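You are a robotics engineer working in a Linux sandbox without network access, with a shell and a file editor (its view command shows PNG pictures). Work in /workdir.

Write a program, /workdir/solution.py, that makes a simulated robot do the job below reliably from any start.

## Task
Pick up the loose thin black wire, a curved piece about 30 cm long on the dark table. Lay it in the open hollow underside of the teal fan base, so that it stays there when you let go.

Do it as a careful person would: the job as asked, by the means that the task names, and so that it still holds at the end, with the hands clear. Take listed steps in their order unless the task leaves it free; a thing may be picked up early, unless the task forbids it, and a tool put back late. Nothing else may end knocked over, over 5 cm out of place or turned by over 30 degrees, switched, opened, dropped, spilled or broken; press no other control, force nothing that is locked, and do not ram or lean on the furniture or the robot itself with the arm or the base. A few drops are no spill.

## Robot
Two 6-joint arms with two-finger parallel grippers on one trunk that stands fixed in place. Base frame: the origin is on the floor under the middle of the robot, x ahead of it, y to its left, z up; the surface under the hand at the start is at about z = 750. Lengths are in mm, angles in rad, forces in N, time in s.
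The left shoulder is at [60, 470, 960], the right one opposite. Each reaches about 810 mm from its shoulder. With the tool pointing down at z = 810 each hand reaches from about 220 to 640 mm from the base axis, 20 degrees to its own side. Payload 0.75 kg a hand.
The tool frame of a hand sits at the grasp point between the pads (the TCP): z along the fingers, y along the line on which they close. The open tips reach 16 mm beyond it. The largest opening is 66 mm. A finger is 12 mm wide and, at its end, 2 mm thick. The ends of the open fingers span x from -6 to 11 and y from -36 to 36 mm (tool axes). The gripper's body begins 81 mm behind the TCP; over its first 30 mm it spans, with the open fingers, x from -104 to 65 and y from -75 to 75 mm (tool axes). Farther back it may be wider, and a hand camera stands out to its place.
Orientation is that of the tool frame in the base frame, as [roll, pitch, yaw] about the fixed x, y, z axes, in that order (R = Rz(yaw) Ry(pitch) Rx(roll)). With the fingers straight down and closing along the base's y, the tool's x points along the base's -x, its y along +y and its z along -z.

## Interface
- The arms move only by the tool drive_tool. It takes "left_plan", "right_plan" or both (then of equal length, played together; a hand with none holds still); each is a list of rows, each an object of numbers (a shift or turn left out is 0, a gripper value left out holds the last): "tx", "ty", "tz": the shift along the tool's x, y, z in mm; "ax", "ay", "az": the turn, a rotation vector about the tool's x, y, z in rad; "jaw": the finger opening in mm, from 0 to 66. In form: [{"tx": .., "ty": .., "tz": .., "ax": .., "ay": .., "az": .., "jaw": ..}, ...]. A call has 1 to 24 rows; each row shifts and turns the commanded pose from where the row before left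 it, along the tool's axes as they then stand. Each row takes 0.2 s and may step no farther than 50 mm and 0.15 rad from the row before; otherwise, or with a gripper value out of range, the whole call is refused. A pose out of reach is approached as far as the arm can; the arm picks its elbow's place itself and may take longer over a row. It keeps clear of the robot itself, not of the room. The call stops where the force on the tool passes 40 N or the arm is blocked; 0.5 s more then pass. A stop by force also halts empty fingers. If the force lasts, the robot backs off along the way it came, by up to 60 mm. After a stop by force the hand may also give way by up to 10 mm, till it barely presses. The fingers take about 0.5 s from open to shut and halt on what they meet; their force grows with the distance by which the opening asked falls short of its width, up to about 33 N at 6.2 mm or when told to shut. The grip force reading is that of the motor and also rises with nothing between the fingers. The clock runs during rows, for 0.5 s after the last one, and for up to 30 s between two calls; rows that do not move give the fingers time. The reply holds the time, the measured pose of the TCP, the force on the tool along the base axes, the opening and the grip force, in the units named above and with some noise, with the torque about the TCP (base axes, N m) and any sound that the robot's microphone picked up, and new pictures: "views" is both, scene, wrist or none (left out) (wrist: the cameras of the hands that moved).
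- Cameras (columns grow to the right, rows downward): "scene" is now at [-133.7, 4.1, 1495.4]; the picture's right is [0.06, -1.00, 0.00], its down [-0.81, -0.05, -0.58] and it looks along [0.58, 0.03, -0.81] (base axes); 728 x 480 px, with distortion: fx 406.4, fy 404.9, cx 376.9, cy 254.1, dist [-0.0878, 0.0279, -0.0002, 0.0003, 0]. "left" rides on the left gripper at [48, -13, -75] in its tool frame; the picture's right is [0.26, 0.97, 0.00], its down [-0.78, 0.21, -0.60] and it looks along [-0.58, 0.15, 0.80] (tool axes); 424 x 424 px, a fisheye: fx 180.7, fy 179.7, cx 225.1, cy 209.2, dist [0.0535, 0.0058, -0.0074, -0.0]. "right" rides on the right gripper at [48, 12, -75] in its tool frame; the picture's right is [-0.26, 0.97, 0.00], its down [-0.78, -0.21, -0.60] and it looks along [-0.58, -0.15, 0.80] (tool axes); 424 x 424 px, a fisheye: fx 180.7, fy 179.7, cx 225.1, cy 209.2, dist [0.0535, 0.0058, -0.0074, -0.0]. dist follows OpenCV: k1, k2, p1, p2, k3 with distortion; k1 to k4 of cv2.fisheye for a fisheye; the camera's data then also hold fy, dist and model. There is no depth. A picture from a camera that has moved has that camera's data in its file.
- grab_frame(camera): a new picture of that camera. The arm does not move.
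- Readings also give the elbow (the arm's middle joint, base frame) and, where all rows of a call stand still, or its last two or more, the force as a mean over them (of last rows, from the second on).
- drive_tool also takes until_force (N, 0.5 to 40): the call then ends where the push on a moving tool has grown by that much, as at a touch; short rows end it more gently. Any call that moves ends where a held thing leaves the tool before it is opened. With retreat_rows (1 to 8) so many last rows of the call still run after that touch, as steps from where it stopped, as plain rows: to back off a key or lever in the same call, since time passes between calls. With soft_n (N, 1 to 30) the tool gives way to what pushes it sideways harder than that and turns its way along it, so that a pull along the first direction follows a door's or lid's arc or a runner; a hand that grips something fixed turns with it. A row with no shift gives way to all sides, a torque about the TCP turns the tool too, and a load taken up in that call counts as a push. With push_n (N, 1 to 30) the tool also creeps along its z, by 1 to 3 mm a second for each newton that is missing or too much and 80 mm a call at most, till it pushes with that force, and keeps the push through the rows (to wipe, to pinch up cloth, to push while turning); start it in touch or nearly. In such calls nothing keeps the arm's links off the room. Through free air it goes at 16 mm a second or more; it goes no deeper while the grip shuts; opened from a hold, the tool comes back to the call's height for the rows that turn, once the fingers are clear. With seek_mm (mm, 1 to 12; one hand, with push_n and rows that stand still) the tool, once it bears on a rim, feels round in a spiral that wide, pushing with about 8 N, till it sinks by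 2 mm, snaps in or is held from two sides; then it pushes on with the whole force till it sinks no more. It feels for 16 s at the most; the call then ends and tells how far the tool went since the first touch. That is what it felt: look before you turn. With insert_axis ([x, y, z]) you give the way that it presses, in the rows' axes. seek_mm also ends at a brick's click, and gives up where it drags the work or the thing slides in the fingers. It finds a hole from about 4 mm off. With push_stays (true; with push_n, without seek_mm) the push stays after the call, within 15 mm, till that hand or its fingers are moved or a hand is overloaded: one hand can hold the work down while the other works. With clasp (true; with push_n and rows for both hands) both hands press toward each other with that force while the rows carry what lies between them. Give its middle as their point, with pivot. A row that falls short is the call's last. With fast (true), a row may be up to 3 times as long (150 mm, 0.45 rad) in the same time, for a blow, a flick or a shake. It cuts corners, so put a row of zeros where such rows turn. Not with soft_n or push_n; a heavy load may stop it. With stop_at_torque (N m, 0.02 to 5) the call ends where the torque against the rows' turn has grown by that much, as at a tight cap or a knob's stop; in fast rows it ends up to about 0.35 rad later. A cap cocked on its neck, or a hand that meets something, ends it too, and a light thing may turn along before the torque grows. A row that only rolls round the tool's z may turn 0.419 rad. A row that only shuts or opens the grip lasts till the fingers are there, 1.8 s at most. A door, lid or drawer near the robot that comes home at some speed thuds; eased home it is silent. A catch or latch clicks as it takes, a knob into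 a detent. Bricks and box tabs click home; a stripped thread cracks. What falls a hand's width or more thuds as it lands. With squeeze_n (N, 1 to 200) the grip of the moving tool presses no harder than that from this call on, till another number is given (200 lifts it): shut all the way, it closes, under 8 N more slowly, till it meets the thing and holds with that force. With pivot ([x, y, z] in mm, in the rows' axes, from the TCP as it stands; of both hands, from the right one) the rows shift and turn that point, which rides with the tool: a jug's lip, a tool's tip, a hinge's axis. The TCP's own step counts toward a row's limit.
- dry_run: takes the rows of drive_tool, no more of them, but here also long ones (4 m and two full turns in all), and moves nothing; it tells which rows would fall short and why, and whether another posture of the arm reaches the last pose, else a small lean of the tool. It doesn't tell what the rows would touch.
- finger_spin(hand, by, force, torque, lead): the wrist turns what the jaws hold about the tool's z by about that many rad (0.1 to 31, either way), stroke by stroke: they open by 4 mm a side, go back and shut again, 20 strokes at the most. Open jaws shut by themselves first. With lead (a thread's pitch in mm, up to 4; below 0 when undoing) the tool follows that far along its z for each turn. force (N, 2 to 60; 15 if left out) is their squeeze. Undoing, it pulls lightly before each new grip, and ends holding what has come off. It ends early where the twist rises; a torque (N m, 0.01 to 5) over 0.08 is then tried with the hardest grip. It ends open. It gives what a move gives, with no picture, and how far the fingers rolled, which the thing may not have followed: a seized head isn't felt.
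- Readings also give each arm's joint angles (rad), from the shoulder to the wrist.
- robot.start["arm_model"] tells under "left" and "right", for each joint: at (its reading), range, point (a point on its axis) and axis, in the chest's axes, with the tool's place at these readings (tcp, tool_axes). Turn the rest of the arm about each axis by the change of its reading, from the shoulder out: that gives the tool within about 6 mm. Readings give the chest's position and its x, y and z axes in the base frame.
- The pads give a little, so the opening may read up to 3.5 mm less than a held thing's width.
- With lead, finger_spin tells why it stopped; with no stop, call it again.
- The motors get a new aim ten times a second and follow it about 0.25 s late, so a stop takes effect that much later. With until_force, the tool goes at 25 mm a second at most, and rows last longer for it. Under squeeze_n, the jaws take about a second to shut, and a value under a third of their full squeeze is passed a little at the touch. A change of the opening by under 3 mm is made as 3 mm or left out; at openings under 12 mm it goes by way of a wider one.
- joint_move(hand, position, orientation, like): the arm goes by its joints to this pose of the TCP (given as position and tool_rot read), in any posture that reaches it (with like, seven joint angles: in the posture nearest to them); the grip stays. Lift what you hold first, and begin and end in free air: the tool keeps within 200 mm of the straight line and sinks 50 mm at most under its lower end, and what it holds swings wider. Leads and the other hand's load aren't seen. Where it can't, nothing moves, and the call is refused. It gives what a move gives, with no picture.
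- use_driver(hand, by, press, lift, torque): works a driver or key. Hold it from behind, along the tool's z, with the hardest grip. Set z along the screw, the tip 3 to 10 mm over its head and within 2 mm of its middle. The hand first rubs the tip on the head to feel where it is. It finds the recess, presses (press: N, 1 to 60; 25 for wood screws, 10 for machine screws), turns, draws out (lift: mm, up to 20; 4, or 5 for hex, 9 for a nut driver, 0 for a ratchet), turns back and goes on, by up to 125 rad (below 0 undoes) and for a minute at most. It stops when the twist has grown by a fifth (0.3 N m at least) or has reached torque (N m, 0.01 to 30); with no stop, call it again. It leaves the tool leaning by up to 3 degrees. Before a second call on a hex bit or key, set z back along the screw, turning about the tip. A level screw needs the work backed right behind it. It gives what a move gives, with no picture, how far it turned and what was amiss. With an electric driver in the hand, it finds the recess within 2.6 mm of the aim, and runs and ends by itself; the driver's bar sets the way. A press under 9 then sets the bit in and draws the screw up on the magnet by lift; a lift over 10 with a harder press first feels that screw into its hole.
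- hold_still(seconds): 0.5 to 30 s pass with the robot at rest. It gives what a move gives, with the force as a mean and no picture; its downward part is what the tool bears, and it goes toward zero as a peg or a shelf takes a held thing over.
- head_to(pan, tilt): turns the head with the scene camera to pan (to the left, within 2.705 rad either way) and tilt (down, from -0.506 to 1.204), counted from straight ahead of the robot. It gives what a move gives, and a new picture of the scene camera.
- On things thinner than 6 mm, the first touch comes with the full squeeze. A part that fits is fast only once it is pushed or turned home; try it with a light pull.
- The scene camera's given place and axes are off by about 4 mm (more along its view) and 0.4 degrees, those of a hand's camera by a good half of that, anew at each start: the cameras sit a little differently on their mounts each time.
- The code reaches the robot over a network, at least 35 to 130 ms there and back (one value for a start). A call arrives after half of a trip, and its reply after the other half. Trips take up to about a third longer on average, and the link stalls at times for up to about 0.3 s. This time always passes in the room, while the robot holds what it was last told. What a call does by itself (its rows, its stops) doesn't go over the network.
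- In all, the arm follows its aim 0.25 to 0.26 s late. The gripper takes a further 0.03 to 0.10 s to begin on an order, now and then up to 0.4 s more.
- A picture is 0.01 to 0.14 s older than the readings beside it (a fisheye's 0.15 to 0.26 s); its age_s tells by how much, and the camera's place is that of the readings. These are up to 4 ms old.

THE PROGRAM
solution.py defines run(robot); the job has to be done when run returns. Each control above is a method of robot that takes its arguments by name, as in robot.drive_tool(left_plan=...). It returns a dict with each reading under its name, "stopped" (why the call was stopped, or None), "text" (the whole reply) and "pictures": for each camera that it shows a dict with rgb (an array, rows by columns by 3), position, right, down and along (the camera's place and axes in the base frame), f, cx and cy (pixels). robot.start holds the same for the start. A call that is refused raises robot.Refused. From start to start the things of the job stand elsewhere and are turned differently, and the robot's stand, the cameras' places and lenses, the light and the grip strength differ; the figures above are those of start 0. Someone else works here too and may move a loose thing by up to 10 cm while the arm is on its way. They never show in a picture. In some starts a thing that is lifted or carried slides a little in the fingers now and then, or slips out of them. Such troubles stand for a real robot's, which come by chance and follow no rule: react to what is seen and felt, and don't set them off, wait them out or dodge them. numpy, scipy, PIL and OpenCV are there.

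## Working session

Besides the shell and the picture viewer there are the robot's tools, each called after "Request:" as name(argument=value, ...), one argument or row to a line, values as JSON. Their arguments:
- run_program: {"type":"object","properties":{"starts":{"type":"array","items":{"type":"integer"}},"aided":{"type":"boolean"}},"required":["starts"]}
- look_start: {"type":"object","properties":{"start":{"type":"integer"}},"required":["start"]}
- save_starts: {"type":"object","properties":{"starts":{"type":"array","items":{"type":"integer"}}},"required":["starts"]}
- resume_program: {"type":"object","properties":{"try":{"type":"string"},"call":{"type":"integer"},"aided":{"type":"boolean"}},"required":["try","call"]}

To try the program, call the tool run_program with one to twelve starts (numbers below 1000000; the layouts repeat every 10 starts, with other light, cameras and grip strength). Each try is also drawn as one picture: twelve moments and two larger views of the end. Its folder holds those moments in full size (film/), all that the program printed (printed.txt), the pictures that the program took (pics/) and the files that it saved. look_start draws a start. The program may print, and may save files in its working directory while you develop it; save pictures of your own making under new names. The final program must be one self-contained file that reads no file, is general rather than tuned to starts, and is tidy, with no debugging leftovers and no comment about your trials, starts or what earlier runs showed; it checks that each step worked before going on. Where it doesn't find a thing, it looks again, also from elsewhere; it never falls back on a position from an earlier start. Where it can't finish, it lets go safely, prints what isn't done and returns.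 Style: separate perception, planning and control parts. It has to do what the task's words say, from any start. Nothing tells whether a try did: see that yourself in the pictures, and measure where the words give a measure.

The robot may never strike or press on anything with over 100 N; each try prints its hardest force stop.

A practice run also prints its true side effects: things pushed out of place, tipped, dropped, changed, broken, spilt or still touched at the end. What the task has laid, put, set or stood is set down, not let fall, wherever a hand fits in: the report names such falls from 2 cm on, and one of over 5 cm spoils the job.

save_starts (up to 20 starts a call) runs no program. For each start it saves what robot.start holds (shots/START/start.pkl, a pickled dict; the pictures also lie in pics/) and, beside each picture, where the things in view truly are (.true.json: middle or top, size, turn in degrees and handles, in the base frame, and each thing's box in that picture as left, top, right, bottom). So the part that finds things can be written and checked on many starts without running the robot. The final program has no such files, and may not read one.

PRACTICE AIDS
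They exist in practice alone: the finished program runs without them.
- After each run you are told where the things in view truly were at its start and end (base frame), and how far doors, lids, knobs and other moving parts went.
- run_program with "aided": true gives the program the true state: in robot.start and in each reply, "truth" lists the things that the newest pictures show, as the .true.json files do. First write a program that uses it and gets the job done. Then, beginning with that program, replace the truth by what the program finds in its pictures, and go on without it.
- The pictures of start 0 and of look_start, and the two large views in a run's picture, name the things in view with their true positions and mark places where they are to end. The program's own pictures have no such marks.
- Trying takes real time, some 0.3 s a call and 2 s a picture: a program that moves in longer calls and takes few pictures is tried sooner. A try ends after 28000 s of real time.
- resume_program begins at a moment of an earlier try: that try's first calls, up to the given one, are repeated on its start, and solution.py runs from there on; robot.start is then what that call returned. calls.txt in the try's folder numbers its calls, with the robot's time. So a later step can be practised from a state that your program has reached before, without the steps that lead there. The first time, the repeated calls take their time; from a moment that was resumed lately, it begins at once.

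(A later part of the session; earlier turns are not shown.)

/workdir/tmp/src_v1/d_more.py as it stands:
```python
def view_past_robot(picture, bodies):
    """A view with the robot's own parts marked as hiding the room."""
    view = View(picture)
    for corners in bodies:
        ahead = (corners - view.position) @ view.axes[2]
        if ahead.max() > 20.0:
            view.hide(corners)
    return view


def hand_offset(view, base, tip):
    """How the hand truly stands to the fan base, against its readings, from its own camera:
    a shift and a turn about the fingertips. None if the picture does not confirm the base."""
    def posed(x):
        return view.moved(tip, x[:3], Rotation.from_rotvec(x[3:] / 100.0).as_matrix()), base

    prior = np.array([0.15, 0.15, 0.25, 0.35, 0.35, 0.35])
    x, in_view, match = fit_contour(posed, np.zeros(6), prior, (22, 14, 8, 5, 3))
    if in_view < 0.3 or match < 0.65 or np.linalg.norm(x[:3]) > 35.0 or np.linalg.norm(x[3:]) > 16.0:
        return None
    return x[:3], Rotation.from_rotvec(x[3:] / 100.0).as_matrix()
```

```bash
cd /workdir; cat src/a_head.py src/b_percept.py
```

```text
"""Pick up the loose black wire and lay it in the hollow underside of the teal fan base.

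The file has four parts: shapes, perception, planning and control.
Lengths are in mm and angles in rad, in the robot's base frame unless said otherwise.
"""
from collections import namedtuple
from itertools import combinations, product

import cv2
import numpy as np
from scipy import ndimage, sparse
from scipy.optimize import least_squares
from scipy.sparse import csgraph
from scipy.spatial import cKDTree
from scipy.spatial.transform import Rotation

# ======================================================================================
# Shapes
# ======================================================================================

TABLE_Z = 750.0
WIRE_LENGTH = 330.0
TIP = 16.0                   # how far the fingertips reach beyond the TCP
UP = np.array([0.0, 0.0, 1.0])

# The fan base rests on the end of its neck and on the low wall of its tray. Its own axes:
# X runs down the slope of the tray, Y across it, Z out of the hollow.
BASE_TILT = np.radians(44.0)
BASE_MIDDLE_Z = TABLE_Z + 35.0
RIM_Z = 87.5
FLOOR_Z = 44.0


def unit(v):
    return v / (np.linalg.norm(v, axis=-1, keepdims=True) + 1e-12)


def outline(half_x, half_y, z, count, x=0.0, squareness=2.0, bulge=0.0):
    """A closed curve at height z: an ellipse, or a rounded rectangle with bulging sides."""
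    angle = np.linspace(0.0, 2.0 * np.pi, count, endpoint=False)
    c, s = np.cos(angle), np.sin(angle)
    r = (np.abs(c) ** squareness + np.abs(s) ** squareness) ** (-1.0 / squareness)
    c, s = c * r, s * r
    return np.column_stack([x + half_x * c * (1.0 - bulge * s * s),
                            half_y * s * (1.0 - bulge * c * c), np.full(count, z)])


def grid(xs, ys, zs):
    return np.stack(np.meshgrid(xs, ys, zs, indexing="ij"), -1).reshape(-1, 3).astype(float)


def tray_rings(count):
    """The tray's wall as rings, from the rim down to the floor."""
    return np.array([outline(119, 95, RIM_Z, count, squareness=12, bulge=0.075),
                     outline(114, 87, 71, count, squareness=10, bulge=0.075),
                     outline(107, 78, 55, count, squareness=8, bulge=0.06),
                     outline(92, 61, FLOOR_Z, count, squareness=2.6)])


def neck_rings(count):
    return np.array([outline(46, 36, 52, count, x=-46), outline(21, 17, -64, count, x=-42),
                     outline(8, 11, -84, count, x=-40)])


RIM = tray_rings(96)[0]
TRAY = np.vstack([RIM, *tray_rings(48)[1:]])
NECK = np.vstack(neck_rings(20))
SWITCH = np.array([[45, 75], [-53, 53], [FLOOR_Z, 71]], float)      # the speed switch in the hollow

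# The hand with its fingers nearly shut, as boxes in tool axes. Each comes with the part of the
# usual clearance that it can do without, since the pose is known best at the fingertips.
HAND = [(np.array(box, float), spare) for box, spare in [
    ([[-6, 8], [-8, 8], [0, TIP]], 12.0),
    ([[-10, 12], [-20, 20], [-22, 0]], 8.0),
    ([[-16, 18], [-38, 38], [-81, -22]], 4.0),
    ([[-26, 26], [-75, 75], [-108, -76]], 0.0),      # rail
    ([[-34, 34], [-40, 40], [-108, -81]], 0.0),
    ([[30, 65], [-26, 26], [-92, -68]], 0.0),        # camera
    ([[-106, -30], [-24, 24], [-140, -86]], 0.0),    # bracket
    ([[-32, 32], [-32, 32], [-220, -108]], 0.0)]]    # wrist

# The plate that carries the arms overhangs the table: its front and top, from a shoulder.
PLATE_AHEAD = 121.0
PLATE_BELOW = 127.0
PLATE_ROOM = 64.0            # how far ahead of it an upright hand can reach the table


def finger_bodies(opening):
    """The corners of the two fingers in tool axes, with a small margin."""
    for side in (-1.0, 1.0):
        inner = opening / 2.0 - 1.5
        yield np.vstack([grid([-6, 9], side * np.array([inner, inner + 6]), [TIP + 1.5]),
                         grid([-17, 19], side * np.array([inner, inner + 39]), [-26, -81])])


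class Base(namedtuple("Base", "x y yaw")):
    """Where the fan base lies. Its hollow faces upward and toward yaw."""

    def place(self, points):
        """From the fan base's own axes to the base frame."""
        turn = Rotation.from_euler("yz", [BASE_TILT, self.yaw]).as_matrix()
        return np.asarray(points, float) @ turn.T + [self.x, self.y, BASE_MIDDLE_Z]

    def local(self, points):
        """From the base frame to the fan base's own axes."""
        turn = Rotation.from_euler("yz", [BASE_TILT, self.yaw]).as_matrix()
        return (np.asarray(points, float) - [self.x, self.y, BASE_MIDDLE_Z]) @ turn

    def spot(self, ahead, left, height):
        """The point so far ahead of its middle, to its left, and above the table."""
        c, s = np.cos(self.yaw), np.sin(self.yaw)
        return np.array([self.x + c * ahead - s * left, self.y + s * ahead + c * left, TABLE_Z + height])


# ======================================================================================
# Perception
# ======================================================================================

class View:
    """One picture with the pose and the lens of its camera."""

    def __init__(self, picture):
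        self.rgb = np.asarray(picture["rgb"], np.float32)
        self.position = np.array(picture["position"], float)
        self.axes = np.array([picture["right"], picture["down"], picture["along"]], float)
        self.focal = np.array([picture["f"], picture.get("fy", picture["f"])], float)
        self.centre = np.array([picture["cx"], picture["cy"]], float)
        self.dist = np.concatenate([np.asarray(picture.get("dist", []), float), np.zeros(5)])
        self.fisheye = picture.get("model") == "fisheye"
        self.clear = np.ones(self.rgb.shape[:2], np.uint8)     # 0 where the room is hidden
        if self.fisheye:
            self.clear[:] = 0
            cv2.circle(self.clear, tuple(int(c) for c in self.centre), int(1.13 * self.focal[0]), 1, -1)
        red, green, blue = cv2.split(cv2.GaussianBlur(self.rgb, (0, 0), 0.7))
        cyan = np.minimum(green, blue)
        self.teal = (cyan - red) / (cyan + 20.0)

    def project(self, points):
        x, y, z = np.moveaxis((np.asarray(points, float) - self.position) @ self.axes.T, -1, 0)
        k = self.dist
        if self.fisheye:
            r = np.hypot(x, y) + 1e-9
            angle = np.minimum(np.arctan2(r, z), 1.7)
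            a2 = angle * angle
            scale = angle * (1 + a2 * (k[0] + a2 * (k[1] + a2 * (k[2] + a2 * k[3])))) / r
            u, v = x * scale, y * scale
        else:
            a, b = x / np.maximum(z, 1.0), y / np.maximum(z, 1.0)
            r2 = np.minimum(a * a + b * b, 2.5)
            gain = 1 + r2 * (k[0] + r2 * (k[1] + r2 * k[4]))
            u = a * gain + 2 * k[2] * a * b + k[3] * (r2 + 2 * a * a)
            v = b * gain + k[2] * (r2 + 2 * b * b) + 2 * k[3] * a * b
        return np.stack([u, v], -1) * self.focal + self.centre

    def on_level(self, pixel, z):
        """The point at height z that shows at this pixel."""
        ray = np.append((pixel - self.centre) / self.focal, 1.0) @ self.axes
        guess = self.position + ray * (z - self.position[2]) / min(ray[2], -0.05)
        fit = least_squares(lambda xy: self.project([*xy, z]) - pixel, guess[:2])
        return np.append(fit.x, z)

    @staticmethod
    def sample(image, pixels):
        return ndimage.map_coordinates(image, [pixels[..., 1], pixels[..., 0]], order=1)

    def shows(self, points):
        return self.sample(self.clear.astype(np.float32), self.project(points)) > 0.99

    def hide(self, corners):
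        """Mark what lies behind a convex body as hidden."""
        corners = np.asarray(corners, float)
        share = np.linspace(0.0, 1.0, 5)[:, None, None, None]
        pixels = self.project(share * corners[:, None] + (1 - share) * corners).reshape(-1, 2)
        cv2.fillConvexPoly(self.clear, cv2.convexHull(np.clip(pixels, -4000, 4000).astype(np.int32)), 0)

    def moved(self, pivot, shift, turn):
        """The same picture with the camera turned about pivot and then shifted."""
        other = object.__new__(View)
        other.__dict__.update(self.__dict__)
        other.position = pivot + turn @ (self.position - pivot) + shift
        other.axes = self.axes @ turn.T
        return other


# ---- The fan base --------------------------------------------------------------------

TEAL = 0.25


def base_contour(view, base, spacing=6.0):
    """Points on the fan base's outline as this camera sees it, and their outward normals
    in the picture. Tray and neck each show as a convex figure."""
    eye = base.local(view.position)
    ahead = unit(np.array([0.0, 0.0, 50.0]) - eye)
    side = unit(np.cross(ahead, [0.3, 1.0, 0.2]))
    frame = np.array([side, np.cross(ahead, side), ahead])

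    def flat(points):
        seen = (points - eye) @ frame.T
        return seen[:, :2] / np.maximum(seen[:, 2:], 5.0)

    hulls = [part[cv2.convexHull(flat(part).astype(np.float32) * 1000, returnPoints=False)[:, 0]]
             for part in (TRAY, NECK)]
    points, normals = [], []
    for hull, other in (hulls, hulls[::-1]):
        closed = np.vstack([hull, hull[:1]])
        loop = resample(closed, spacing)[:-1]
        fence = flat(other)
        edges = np.roll(fence, -1, 0) - fence
        offsets = flat(loop)[:, None] - fence
        sides = edges[:, 0] * offsets[..., 1] - edges[:, 1] * offsets[..., 0]
        free = (sides > 0).any(1) & (sides < 0).any(1)
        pixels = view.project(base.place(loop))
        along = unit(np.roll(pixels, -1, 0) - np.roll(pixels, 1, 0))
        normal = np.column_stack([along[:, 1], -along[:, 0]])
        normal *= np.sign(np.sum((pixels - pixels.mean(0)) * normal))
        points.append(loop[free])
        normals.append(normal[free])
    return np.vstack(points), np.vstack(normals)


def resample(line, spacing):
    """Evenly spaced points along a polyline, both ends included."""
    arc = np.concatenate([[0.0], np.cumsum(np.linalg.norm(np.diff(line, axis=0), axis=1))])
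    at = np.linspace(0.0, arc[-1], max(2, int(round(arc[-1] / spacing)) + 1))
    return np.column_stack([np.interp(at, arc, column) for column in line.T])


def fit_contour(posed, start, prior, reaches):
    """Move the fan base's outline onto the teal edges of a picture.

    posed(x) gives the view and the base for the unknowns x, and prior holds the weights that
    keep each of them near zero. Returns x, the share of the outline that is in view, and the
    share of that which lies on an edge."""
    x = np.array(start, float)
    for reach in reaches:
        view, base = posed(x)
        points, normals = base_contour(view, base)
        pixels = view.project(base.place(points))
        steps = np.arange(-reach - 1.5, reach + 1.6, 0.5)
        lines = pixels[:, None] + steps[:, None] * normals[:, None]
        # Teal is weighed by brightness, so that a blurred edge is found at its middle.
        cover = view.sample(np.maximum(view.teal, 0.0) * (view.rgb[..., 1] + 20.0), lines)
        teal = view.sample(view.teal, lines)
        drop = np.where((teal[:, :-6] > TEAL) & (teal[:, 6:] < 0.75 * teal[:, :-6]),
                        cover[:, :-6] - cover[:, 6:], 0.0)
        edges = lines[np.arange(len(lines)), drop.argmax(1) + 3]
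        in_view = view.shows(base.place(points))
        found = in_view & (drop.max(1) > 0) & (view.sample(view.clear.astype(np.float32), edges) > 0.99)
        if found.sum() < 12:
            return x, in_view.mean(), 0.0

        def misfit(trial):
            trial_view, trial_base = posed(trial)
            offsets = trial_view.project(trial_base.place(points[found])) - edges[found]
            return np.concatenate([np.sum(offsets * normals[found], 1), trial * prior])

        fit = least_squares(misfit, x, loss="soft_l1", f_scale=reach / 6.0, max_nfev=8)
        x = fit.x
    tolerance = 2.5 if view.fisheye else 1.2
    return x, in_view.mean(), np.sum(np.abs(fit.fun[:found.sum()]) < tolerance) / in_view.sum()


def track_base(view, base):
    """Refine a guess of the fan base's pose in a picture of the head camera.
    Returns the pose and the share of its outline that the picture confirms."""
    def posed(x):
        return (view.moved(view.position, x[3] * view.axes[2], np.eye(3)),
                Base(base.x + x[0], base.y + x[1], base.yaw + x[2] / 100.0))

    x, in_view, match = fit_contour(posed, np.zeros(4), np.array([0, 0, 0, 0.3]), (10, 6, 3, 2))
    return posed(x)[1], match if in_view > 0.45 else 0.0


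def silhouette(view, base):
    mask = np.zeros(view.clear.shape, np.uint8)
    for part in (TRAY, NECK):
        pixels = np.clip(view.project(base.place(part)), -4000, 4000)
        cv2.fillConvexPoly(mask, cv2.convexHull(np.round(pixels).astype(np.int32)), 1)
    return mask


def find_base(view):
    """The fan base in a picture of the head camera, or None. Other teal things are told
    from it by their outline."""
    labels, count = ndimage.label(ndimage.binary_fill_holes(view.teal > TEAL))
    best, best_match = None, 0.7
    for label in 1 + np.flatnonzero(np.bincount(labels.ravel(), minlength=count + 1)[1:] > 900):
        blob = labels == label
        rows, columns = np.nonzero(blob)
        pixels = np.column_stack([columns, rows]).astype(np.float32)
        anchors = [pixels.mean(0)]
        if len(pixels) > 5000:      # it may be two things that overlap in the picture
            spread = np.linalg.svd(pixels - anchors[0], full_matrices=False)[2][0]
            half = (pixels - anchors[0]) @ spread > 0
            anchors += [pixels[half].mean(0), pixels[~half].mean(0)]
        for anchor in anchors:
            middle = view.on_level(anchor, BASE_MIDDLE_Z + 40.0)
            guesses = []
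            for yaw in np.radians(np.arange(0, 360, 12)):
                guess = Base(middle[0], middle[1], yaw)
                moments = cv2.moments(silhouette(view, guess))
                if moments["m00"] == 0:
                    continue
                shown = np.array([moments["m10"], moments["m01"]]) / moments["m00"]
                guess = Base(*(2 * middle - view.on_level(shown, middle[2]))[:2], yaw)
                mask = silhouette(view, guess) > 0
                guesses.append((np.sum(mask & blob) / np.sum((mask & (view.clear > 0)) | blob), guess))
            for _, guess in sorted(guesses, reverse=True)[:4]:
                base, match = track_base(view, guess)
                if match > best_match:
                    best, best_match = base, match
            if best_match > 0.9:
                return best
    return best
```

```bash
cd /workdir; cat src/c_wire.py src/d_more.py
```

```text
# ---- The wire ------------------------------------------------------------------------

def line_kernels(count=16, length=3.5):
    """For each direction: a short line segment as a filter, and the unit step across it."""
    rows, columns = np.mgrid[-9:10, -9:10]
    for angle in np.arange(count) * np.pi / count:
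        c, s = np.cos(angle), np.sin(angle)
        kernel = np.exp(-0.5 * (((columns * c + rows * s) / length) ** 2
                                + ((rows * c - columns * s) / 0.6) ** 2))
        yield (kernel / kernel.sum()).astype(np.float32), np.array([-s, c])


def shifted(image, step):
    move = np.array([[1, 0, -step[0]], [0, 1, -step[1]]], np.float32)
    return cv2.warpAffine(image, move, image.shape[1::-1], borderMode=cv2.BORDER_REPLICATE)


def dark_ridges(grey, ground, flank=3.0, length=3.5):
    """The crests of thin dark lines that have ground on both sides. Returns for each pixel how
    much darker than its brighter-lit sides it is (as a logarithm; 0 off a crest), and the
    scatter of that figure on bare ground."""
    level = np.log(grey + 5.0)
    ground = ground.astype(np.float32)
    contrast = np.zeros_like(level)
    crest = np.zeros(level.shape, bool)
    for kernel, across in line_kernels(length=length):
        line = cv2.filter2D(level, -1, kernel)
        sides = shifted(line, flank * across), shifted(line, -flank * across)
        depth = np.minimum(*sides) - line - 0.5 * np.abs(sides[0] - sides[1])
        on_ground = np.minimum(shifted(ground, (flank + 1) * across), shifted(ground, -(flank + 1) * across))
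        better = (depth > contrast) & (on_ground > 0.5)
        lowest = (line <= shifted(line, across)) & (line <= shifted(line, -across))
        contrast[better], crest[better] = depth[better], lowest[better]
    bare = ground > 0
    ripple = (line - 0.5 * (sides[0] + sides[1]))[bare]
    noise = 1.48 * np.median(np.abs(ripple)) if bare.any() else 1.0
    return contrast * crest, noise


def without_rules(contrast, weak, length):
    """Wipe out the long straight lines: they are edges and seams of the furniture."""
    crests = cv2.dilate((contrast > 1.5 * weak).astype(np.uint8), np.ones((2, 2), np.uint8))
    rules = cv2.HoughLinesP(crests, 1, np.pi / 720, int(0.8 * length), minLineLength=length, maxLineGap=4)
    contrast = contrast.copy()
    for x0, y0, x1, y1 in [] if rules is None else rules.reshape(-1, 4).tolist():
        cv2.line(contrast, (x0, y0), (x1, y1), 0.0, 5)
    return contrast


def strands(contrast, weak, strong, gap):
    """Group crest pixels into strands. Yields (pixels, longest path through them, contrast)."""
    labels, count = ndimage.label(contrast > weak, np.ones((3, 3)))
    sizes = np.bincount(labels.ravel(), minlength=count + 1)
    peaks = np.bincount(labels[contrast > strong], minlength=count + 1)
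    rows, columns = np.nonzero(((sizes >= 6) & (peaks > 0))[labels] & (labels > 0))
    if len(rows) < 2:
        return
    pixels = np.column_stack([columns, rows]).astype(float)
    pairs = cKDTree(pixels).query_pairs(gap, output_type="ndarray")
    steps = np.linalg.norm(pixels[pairs[:, 0]] - pixels[pairs[:, 1]], axis=1)
    graph = sparse.csr_matrix((steps ** 1.5, pairs.T), shape=(len(pixels),) * 2)
    count, group = csgraph.connected_components(graph, directed=False)
    for members in (np.flatnonzero(group == g) for g in range(count)):
        if len(members) < 10:
            continue
        far = members[csgraph.dijkstra(graph, False, members[0])[members].argmax()]
        distance, before = csgraph.dijkstra(graph, False, far, return_predecessors=True)
        path = [members[distance[members].argmax()]]
        while path[-1] != far:
            path.append(before[path[-1]])
        line = ndimage.gaussian_filter1d(pixels[path], 2.0, axis=0, mode="nearest")
        yield pixels[members], line, float(np.mean(contrast[rows[members], columns[members]]))


def length_of(line):
    return float(np.linalg.norm(np.diff(line, axis=0), axis=1).sum())


# line: its course from end to end; points: all that is seen of it; worth: how much of its length
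# lies on open table, which tells it from the seams and shadows of other things.
Wire = namedtuple("Wire", "line points contrast worth")


def table_ground(rgb, valid):
    """Where a plan view shows the dark table top, and where it is also bare all round."""
    smooth = cv2.medianBlur(rgb.astype(np.uint8), 9).astype(np.float32) + 5.0
    level = np.log(smooth.mean(2))
    warmth = np.log(smooth[..., 0] / smooth[..., 2])
    green = np.log(smooth[..., 1] / np.sqrt(smooth[..., 0] * smooth[..., 2]))
    ground = valid & (np.abs(warmth) < 0.5) & (np.abs(green) < 0.15)
    if ground.sum() < 200:
        return ground, ground
    usual = np.median(level[ground])
    ground &= (level < usual + 0.55) & (level > usual - 0.9)
    glint = np.log(cv2.GaussianBlur(rgb.max(2), (0, 0), 0.8) + 5.0) - np.log(smooth.max(2))
    disc = cv2.getStructuringElement(cv2.MORPH_ELLIPSE, (13, 13))
    uneven = cv2.morphologyEx(level, cv2.MORPH_GRADIENT, disc) > 0.3
    flaws = valid & (~ground | (glint > 0.1 + 4.5 * np.median(np.abs(glint[ground]))))
    return ground, ~uneven & (cv2.dilate(flaws.astype(np.uint8), disc) == 0)


def heading_out(line):
    """The direction in which a line runs out at its last point."""
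    return unit(line[-1] - line[max(len(line) - 6, 0)])


def joined(wires, gap):
    """Join strands that continue one another: a glint hides a short stretch of the wire."""
    wires = list(wires)
    while True:
        links = []
        for (i, first), (j, second) in combinations(enumerate(wires), 2):
            if max(first.contrast, second.contrast) > 2.2 * min(first.contrast, second.contrast):
                continue
            for a, b in product((first.line, first.line[::-1]), (second.line, second.line[::-1])):
                jump = b[-1] - a[-1]
                distance = np.linalg.norm(jump)
                in_line = min(heading_out(a) @ jump, -heading_out(b) @ jump) > 0.85 * distance - 2.0
                if distance < gap and in_line and heading_out(a) @ heading_out(b) < -0.5:
                    links.append((distance, i, j, np.vstack([a, b[::-1]])))
        if not links:
            return wires
        _, i, j, line = min(links, key=lambda link: link[0])
        second, first = wires.pop(j), wires.pop(i)
        contrast = np.average([first.contrast, second.contrast], weights=[len(first.line), len(second.line)])
        wires.append(Wire(resample(line, 3.0), np.vstack([first.points, second.points]), contrast,
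                          first.worth + second.worth))


def wires_on_table(view, low, high, cell):
    """Thin dark strands on the table between two corners, the most wire-like first.
    They are sought in a plan view with this cell size."""
    plan = grid(np.arange(low[0], high[0], cell), [0], [TABLE_Z + 1.0])[None] \
        + grid([0], np.arange(low[1], high[1], cell), [0])[:, None]
    pixels = view.project(plan).astype(np.float32)
    rgb = cv2.remap(view.rgb, pixels, None, cv2.INTER_CUBIC).clip(0, 255)
    valid = cv2.erode(cv2.remap(view.clear, pixels, None, cv2.INTER_NEAREST), np.ones((3, 3))) > 0
    ground, bare = table_ground(rgb, valid)
    contrast, noise = dark_ridges(rgb.mean(2), ground)

    def lift(cells):
        return np.column_stack([np.asarray(low[:2]) + cell * cells, np.full(len(cells), TABLE_Z + 1.0)])

    weak = max(2.2 * noise, 0.03)
    wires = []
    for cells, line, depth in strands(without_rules(contrast * valid, weak, 230.0 / cell), weak, 1.7 * weak, 6.0):
        line = resample(lift(line), 3.0)
        length = length_of(line)
        bow = np.linalg.svd(line - line.mean(0), compute_uv=False)[1] / np.sqrt(len(line))
        if bow < 0.004 * length or length > 1.4 * WIRE_LENGTH:
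            continue        # an edge or a seam of the table
        on_bare = bare[cells[:, 1].astype(int), cells[:, 0].astype(int)].mean()
        bushy = cell * len(cells) > 2.6 * length
        wires.append(Wire(line, lift(cells), depth, length * on_bare * (0.4 if bushy else 1.0)))
    return sorted(joined(wires, 32.0), key=lambda wire: -wire.worth * min(wire.contrast, 0.15))



def likely_course(view, wires):
    """Where the wire may run on the table: the best strand, the like strands near it, and their
    ends carried on where they pass out of view. None if no strand is like a wire."""
    if not wires or wires[0].worth < 45.0 or wires[0].contrast < 0.07:
        return None
    best = wires[0]
    lines = [wire.line for wire in wires if wire.worth > 30.0 and wire.contrast > 0.65 * best.contrast
             and cKDTree(best.line).query(wire.line)[0].min() < 130.0]
    missing = np.clip(WIRE_LENGTH - sum(map(length_of, lines)), 0.0, 120.0)
    onward = [end[-1] + np.linspace(0.0, 0.6 * missing, 8)[:, None] * heading_out(end)
              for line in lines for end in (line, line[::-1])
              if not view.shows(end[-1:] + 15.0 * heading_out(end))[0]]
    return np.vstack(lines + onward)


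def wire_shift(view, wire, place, reach, cell):
    """How far a view shows the traced wire from where it was taken to lie at this place.
    None if the view does not show that wire there."""
    found = [near.points for near in wires_on_table(view, place - reach - 20.0, place + reach + 20.0, cell)
             if near.contrast > 0.4 * wire.contrast]
    distance = np.linalg.norm(wire.line - place, axis=1)
    expected = wire.line[(distance < reach) & view.shows(wire.line)]
    if not found or len(expected) < 10:
        return None
    found = np.vstack(found)
    tree, shift = cKDTree(found), np.zeros(3)
    distance = np.linalg.norm(expected - place, axis=1)
    for tolerance in (20.0, 14.0, 9.0, 6.0, 6.0):
        gap, index = tree.query(expected + shift)
        weight = (gap < tolerance) / (100.0 + distance ** 2)
        if not weight.any():
            return None
        shift = np.average(found[index] - expected, axis=0, weights=weight)
    return shift if np.mean(gap < 4.0 + 0.06 * distance) > 0.6 else None


def strand_at_pinch(view, pinch):
    """How plainly the hand's own picture shows a thin dark strand that starts at the shut
    fingertips: its mean contrast along the best track away from them."""
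    half = 56
    column, row = np.round(view.project(pinch)).astype(int)
    grey = view.rgb[row - half:row + half, column - half:column + half].mean(2)
    everywhere = np.ones(grey.shape, bool)
    contrast = np.maximum(*(dark_ridges(grey, everywhere, flank)[0] for flank in (3.0, 5.0)))
    rows = np.minimum(contrast[half - 8:half - 44:-1], 0.2)
    best = np.where(np.abs(np.arange(2 * half) - half) < 14, 0.0, -np.inf)
    for line in rows:
        best = ndimage.maximum_filter1d(best, 3) + ndimage.maximum_filter1d(line, 2)
    return best.max() / len(rows)

def view_past(picture, bodies):
    """A view with the robot's own parts marked as hiding the room."""
    view = View(picture)
    for corners in bodies:
        ahead = (corners - view.position) @ view.axes[2]
        if ahead.max() > 20.0:
            view.hide(corners)
    return view


def hand_offset(view, base, tip):
    """How the hand truly stands to the fan base, against its readings, from its own camera:
    a shift and a turn about the fingertips. None if the picture does not confirm the base."""
    def posed(x):
        return view.moved(tip, x[:3], Rotation.from_rotvec(x[3:] / 100.0).as_matrix()), base

    prior = np.array([0.15, 0.15, 0.25, 0.35, 0.35, 0.35])
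    x, in_view, match = fit_contour(posed, np.zeros(6), prior, (22, 14, 8, 5, 3))
    if in_view < 0.3 or match < 0.65 or np.linalg.norm(x[:3]) > 35.0 or np.linalg.norm(x[3:]) > 16.0:
        return None
    return x[:3], Rotation.from_rotvec(x[3:] / 100.0).as_matrix()
```

```bash
cd /workdir; cat src/e_plan.py
```

```text
# ======================================================================================
# Planning
# ======================================================================================
# A pose is a row of six numbers: the fingertips' place, the horizontal vector by which the hand
# leans from upright (its length is the angle), and the hand's yaw. Paths run straight between poses.

FINGERS_DOWN = np.diag([-1.0, 1.0, -1.0])


def leaning(lean):
    return Rotation.from_rotvec(np.column_stack([-lean[:, 1], lean[:, 0], np.zeros(len(lean))]))


def tool_frames(poses):
    """The TCPs and the tool axes (as columns) of these poses."""
    poses = np.atleast_2d(poses)
    axes = (leaning(poses[:, 3:5]) * Rotation.from_rotvec(poses[:, 5:] * UP)).as_matrix() @ FINGERS_DOWN
    return poses[:, :3] - TIP * axes[:, :, 2], axes


def between(first, last, count):
    """count poses after first, up to last; the new axis comes before the last one."""
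    share = np.arange(1, count + 1)[:, None] / count
    return first[..., None, :] * (1 - share) + last[..., None, :] * share


class Kinematics:
    """One arm: a turning shoulder, two links and a spherical wrist."""

    def __init__(self, start, hand):
        model = start["arm_model"][hand]
        points = np.array(model["point"], float)
        upper = points[3] - points[1]
        self.shoulder = points[1] + start["chest position"]
        self.upper = np.linalg.norm(upper)
        self.fore = np.linalg.norm(points[5] - points[3])
        self.hand = np.linalg.norm(np.array(model["tcp"]) - points[5])
        slope = np.arctan2(np.cross(UP, upper) @ model["axis"][1], upper[2])
        self.steepest = model["range"][1][1] + slope - model["at"][1]
        self.most_bend, self.most_roll = model["range"][5][1], model["range"][6][1]

    def solve(self, tcp, axes):
        wrist = tcp - self.hand * axes[:, :, 2]
        x, y, z = (wrist - self.shoulder).T
        heading, span = np.arctan2(y, x), np.sqrt(x * x + y * y + z * z)
        slope = np.arctan2(np.hypot(x, y), z) - np.arccos(np.clip(
            (self.upper ** 2 + span ** 2 - self.fore ** 2) / (2 * self.upper * span), -1, 1))
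        elbow = self.shoulder + self.upper * np.column_stack(
            [np.sin(slope) * np.cos(heading), np.sin(slope) * np.sin(heading), np.cos(slope)])
        fore = unit(wrist - elbow)
        level = np.column_stack([-np.sin(heading), np.cos(heading), np.zeros(len(heading))])
        hinge = unit(np.cross(fore, axes[:, :, 2]))

        def angle(a, b, about):
            return np.arctan2(np.sum(np.cross(a, b) * about, 1), np.sum(a * b, 1))

        return dict(wrist=wrist, elbow=elbow, heading=heading, span=span, slope=slope,
                    twist=angle(level, hinge, fore), bend=angle(fore, axes[:, :, 2], hinge),
                    roll=angle(hinge, axes[:, :, 1], axes[:, :, 2]))

    def strain(self, poses):
        """By how much (roughly in mm) each pose lies outside what the arm reaches with ease.
        Near full stretch the joints' friction reads as a large force, so that is left out."""
        arm = self.solve(*tool_frames(poses))
        wound = np.abs(arm["heading"] - np.atleast_2d(poses)[:, 5])
        excess = [arm["span"] - (self.upper + self.fore - 32.0), 170.0 - arm["span"],
                  300.0 * (arm["slope"] - (self.steepest - 0.08)),
                  100.0 * (arm["bend"] - (self.most_bend - 0.3)), 100.0 * (0.25 - arm["bend"]),
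                  100.0 * (np.abs(arm["twist"]) - 1.2),
                  100.0 * (np.maximum(np.abs(arm["roll"]), wound) - (self.most_roll - 0.25))]
        return np.maximum(excess, 0.0).sum(0)

    def stretch(self, poses):
        """By how much the arm is longer than it need be to move smoothly."""
        return np.maximum(self.solve(*tool_frames(poses))["span"] - 0.89 * (self.upper + self.fore), 0.0)

    def pose_of(self, tcp, axes):
        back = -axes[:, 2]
        lean = unit(back[:2]) * np.arccos(np.clip(back[2], -1, 1))
        upright = leaning(lean[None]).as_matrix()[0].T @ axes @ FINGERS_DOWN
        arm = self.solve(tcp[None], axes[None])
        wound = arm["heading"][0] - arm["roll"][0]
        yaw = wound + wrapped(np.arctan2(upright[1, 0], upright[0, 0]) - wound)
        return np.array([*(tcp + TIP * axes[:, 2]), *lean, yaw])

    def heading_to(self, place):
        return np.arctan2(place[1] - self.shoulder[1], place[0] - self.shoulder[0])


def wrapped(angle):
    return (angle + np.pi) % (2.0 * np.pi) - np.pi


class Clearance:
    """How far the hand keeps from the fan base."""
    CELL, HALF = 4.0, 240.0

    def __init__(self):
        surface = [grid(*(np.arange(low, high, 3.0) for low, high in SWITCH))]
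        tray = tray_rings(300)
        for rings in (np.concatenate([tray, tray[-1:] * [0, 0, 1]]), neck_rings(100)):
            surface += [between(a, b, 40).reshape(-1, 3) for a, b in zip(rings[:-1], rings[1:])] + [rings[0]]
        free = np.ones((int(2 * self.HALF / self.CELL) + 1,) * 3, bool)
        free[self.cells(np.vstack(surface))] = False
        self.field = (ndimage.distance_transform_edt(free) * self.CELL).astype(np.float32)
        skins = []
        for box, spare in HAND:
            points = grid(*(np.linspace(low, high, int((high - low) / 18.0) + 2) for low, high in box))
            skin = points[((points == box[:, 0]) | (points == box[:, 1])).any(1)]
            skins.append(np.column_stack([skin, np.full(len(skin), spare)]))
        self.skin, self.spare = np.vstack(skins)[:, :3], np.vstack(skins)[:, 3]

    def cells(self, local):
        index = np.rint((np.clip(local, -self.HALF, self.HALF) + self.HALF) / self.CELL).astype(int)
        return index[..., 0], index[..., 1], index[..., 2]

    def of_points(self, base, points):
        return self.field[self.cells(base.local(points))]

    def hand_points(self, poses):
        tcp, axes = tool_frames(poses)
        return tcp[:, None] + self.skin @ axes.transpose(0, 2, 1)

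    def of_hand(self, base, kinematics, poses):
        arm = kinematics.solve(*tool_frames(poses))
        forearm = self.of_points(base, between(arm["elbow"], arm["wrist"], 8)).min(1) - 45.0
        return np.minimum((self.of_points(base, self.hand_points(poses)) + self.spare).min(1), forearm)


def minimise(cost, centre, spread, rounds=14, count=160):
    """Cross-entropy search. cost takes rows of unknowns; returns the best row and its cost."""
    random = np.random.default_rng(0)
    rows = np.vstack([centre, centre + spread * random.standard_normal((2 * count, len(centre)))])
    for _ in range(rounds):
        costs = cost(rows)
        best = rows[np.argsort(costs)[:count // 8]]
        scatter = 1.8 * np.cov(best.T) + np.diag((0.01 * np.asarray(spread)) ** 2)
        rows = np.vstack([best, random.multivariate_normal(best.mean(0), scatter, count)])
    return best[0], costs.min()


# The fingertips' way into the hollow: places (ahead of the fan base's middle, toward the side to
# which the wire curls, above the table), each with the slack by which it may give way to reach
# and clearance. The heights grow by the given share of the length that hangs from the fingers.
LAY_STOPS = np.array([
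    [[55.0, 0.0, 150.0], [5.0, 5.0, 4.0]],       # the hanging wire has passed over the rim
    [[55.0, 0.0, 55.0], [3.0, 3.0, 2.0]],        # its ends hang just above the hollow's floor
    [[58.0, -30.0, 70.0], [7.0, 7.0, 4.0]],      # they have settled behind the switch
    [[78.0, -42.0, 68.0], [9.0, 9.0, 4.5]]])     # the whole wire lies across the hollow
HANG_SHARES = np.array([1.0, 1.0, 0.5, 0.0])
OVER_HOLLOW = np.array([120.0, 52.0])            # the farthest that a stop may give way

# hang: the longer length of wire from the fingers; curl: to which side of the tool's y it bends.
Grip = namedtuple("Grip", "pose hang curl")


class LayPlan(namedtuple("LayPlan", "poses clearance strain cost")):
    def is_safe(self):
        return self.clearance >= 15.0 and self.strain <= 10.0


def plan_lay(base, kinematics, clearance, hang, curl):
    """The poses that lower the hanging wire into the hollow, with the hand leaning and turned
    so that it keeps clear of the rim and within the arm's reach."""
    heading = kinematics.heading_to(base.spot(*LAY_STOPS[-1, 0]))

    def posed(rows):
        return np.column_stack([base.spot(*rows[:, :3].T).T, rows[:, 3:]])

    def measures(ways):
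        poses = ways.reshape(-1, 6)
        return (clearance.of_hand(base, kinematics, poses).reshape(len(ways), -1).min(1),
                kinematics.strain(poses).reshape(len(ways), -1).max(1))

    def hazard(ways):
        gap, strain = measures(ways)
        return np.maximum([32.0, 22.0, 18.0] - gap[:, None], 0.0) @ [2.0, 4.0, 30.0] + 10.0 * strain

    def settle(stop, yaw, guess, neighbours, **effort):
        """The best row for one stop, given the rows of the stops next to it."""
        place, slack = LAY_STOPS[stop]
        place = place * [1.0, curl * np.cos(yaw - base.yaw), 1.0] + hang * HANG_SHARES[stop] * UP

        def cost(rows):
            poses = posed(rows)
            total = (hazard(poses[:, None]) + np.sum(((rows[:, :3] - place) / slack) ** 2, 1)
                     + 6.0 * np.sum(rows[:, 3:5] ** 2, 1) + 6.0 * (rows[:, 5] - yaw) ** 2
                     + 0.3 * kinematics.stretch(poses)
                     + 20.0 * np.maximum(np.abs(rows[:, :2]) - OVER_HOLLOW, 0.0).sum(1))
            for other in neighbours:
                total += hazard(between(poses, posed(other[None]), 5)[:, :-1])
                total += 20.0 * np.sum((rows[:, 3:] - other[3:]) ** 2, 1)
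            return total

        start = np.array([*(place + slack * [1.5, 0.0, 2.5]), *guess])
        return minimise(cost, start, np.array([*2 * slack, 0.3, 0.3, 0.4]), **effort)

    # The fingers close across the tray, so that the wire curls across it too.
    last = len(LAY_STOPS) - 1
    yaws = [heading + wrapped(base.yaw + flip - heading) for flip in (0.0, np.pi)]
    (row, total), yaw = min(((settle(last, yaw, [0.0, 0.0, yaw], [], rounds=24, count=280), yaw) for yaw in yaws),
                            key=lambda found: found[0][1])
    rows = [row]
    for stop in range(last - 1, -1, -1):
        rows.insert(0, settle(stop, yaw, rows[0][3:], rows[:1])[0])
    for stop in (2, 1, 0):
        rows[stop], least = settle(stop, yaw, rows[stop][3:], rows[max(stop - 1, 0):stop] + [rows[stop + 1]])
        total += least
    poses = posed(np.array(rows))
    gap, strain = measures(between(poses[:-1], poses[1:], 8).reshape(1, -1, 6))
    return LayPlan(poses, gap[0], strain[0], total)


def plan_carry(first, last, hang, base, kinematics, clearance):
    """The poses that bring the hanging wire over the hollow: straight, or round the high rim."""
    ways = [np.array([last])]
    for side in (-185.0, 185.0):
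        beside = 0.3 * first + 0.7 * last
        beside[:3] = base.spot(70.0, side, last[2] - TABLE_Z)
        ways.append(np.array([beside, last]))

    def cost(way):
        poses = between(np.vstack([first, way[:-1]]), way, 24).reshape(-1, 6)
        gap = clearance.of_points(base, poses[:, None, :3] - np.array([[hang], [hang - 40.0]]) * UP).min()
        return (length_of(np.vstack([first, way])[:, :3]) + 30.0 * max(35.0 - gap, 0.0)
                + 20.0 * kinematics.strain(poses).max())

    return min(ways, key=cost)


def course_of(line):
    """The arc length and the direction at each point of a wire's line."""
    arc = np.concatenate([[0.0], np.cumsum(np.linalg.norm(np.diff(line, axis=0), axis=1))])
    along = ndimage.gaussian_filter1d(np.gradient(line, axis=0), 2.0, axis=0, mode="nearest")
    return arc, np.arctan2(along[:, 1], along[:, 0])


def plan_grips(wire, base, kinematics, clearance, best_curl):
    """Ways to pinch the wire as near its middle as there is room for, the best first."""
    arc, direction = course_of(wire.line)
    unseen = max(WIRE_LENGTH - arc[-1], 0.0)
    grips, costs = [], []
    for index in np.flatnonzero((arc > 8.0) & (arc < arc[-1] - 8.0))[::2]:
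        place, along = wire.line[index], direction[index]
        heading = kinematics.heading_to(place)
        hang = max(arc[index], arc[-1] - arc[index]) + unseen
        for flip in (0.0, np.pi):
            yaw = heading + wrapped(along + flip - heading)
            curl = np.copysign(1.0, (wire.line.mean(0) - place)[:2] @ [-np.sin(yaw), np.cos(yaw)])
            for lean in (0.0, -0.2, 0.2, -0.4, 0.4):      # only along the wire: both tips stay down
                pose = np.array([*place[:2], TABLE_Z, lean * np.cos(along), lean * np.sin(along), yaw])
                grips.append(Grip(pose, hang, curl))
                costs.append(0.5 * hang + 60.0 * abs(lean) + 2.0 * abs(yaw - heading) + 12.0 * (curl != best_curl))
    if not grips:
        return []
    poses = np.array([grip.pose for grip in grips])
    way = np.stack([backed_off(poses, distance) for distance in (0.0, 30.0, 60.0, 110.0, 160.0)], 1).reshape(-1, 6)
    gap = clearance.of_hand(base, kinematics, way).reshape(len(poses), -1).min(1)
    strain = kinematics.strain(way).reshape(len(poses), -1).max(1)
    plate_gap = poses[:, 0] + 60.0 * poses[:, 3] - (kinematics.shoulder[0] + PLATE_AHEAD)
    costs = costs + 3.0 * np.maximum(32.0 - gap, 0.0) + 3.0 * np.maximum(PLATE_ROOM - plate_gap, 0.0) + 5.0 * strain
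    return [grips[k] for k in np.argsort(costs) if gap[k] > 18.0 and strain[k] < 12.0]


def backed_off(poses, distance):
    """The poses drawn back along the fingers."""
    result = np.array(poses, float)
    result[..., :3] -= distance * tool_frames(poses)[1][:, :, 2].reshape(result[..., :3].shape)
    return result


def plan_survey(points, eye, base, kinematics, clearance, tried):
    """A pose from which the hand's camera sees these points of the table past its fingers,
    unlike the poses tried already. eye is that camera's view in tool axes."""
    middle = 0.5 * (points.min(0) + points.max(0))
    heading = kinematics.heading_to(middle)
    poses = np.array([[middle[0] + ahead * np.cos(yaw), middle[1] + ahead * np.sin(yaw), TABLE_Z + height,
                       lean * np.cos(yaw), lean * np.sin(yaw), yaw]
                      for yaw in heading + np.linspace(-2.4, 2.4, 25) for ahead in np.arange(-40.0, 161.0, 25.0)
                      for height in (140.0, 180.0, 220.0, 260.0) for lean in (0.0, 0.3)])
    tcp, axes = tool_frames(poses)
    seen = (points[None, ::3] - tcp[:, None]) @ axes
    margin = eye.sample(ndimage.distance_transform_edt(np.pad(eye.clear, 1))[1:-1, 1:-1], eye.project(seen))
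    plate_gap = poses[:, 0] - (kinematics.shoulder[0] + PLATE_AHEAD)
    costs = (6.0 * np.maximum(32.0 - margin, 0.0).mean(1) + 0.1 * np.linalg.norm(seen - eye.position, axis=2).mean(1)
             + 3.0 * np.abs(poses[:, 5] - heading) + 10.0 * np.linalg.norm(poses[:, 3:5], axis=1)
             + 5.0 * kinematics.strain(poses) + np.maximum(PLATE_ROOM - plate_gap, 0.0)
             + 5.0 * np.maximum(55.0 - clearance.of_hand(base, kinematics, poses), 0.0))
    for pose in tried:
        costs += 25.0 * np.maximum(0.7 - np.abs(poses[:, 5] - pose[5]), 0.0)
    return poses[costs.argmin()]
```

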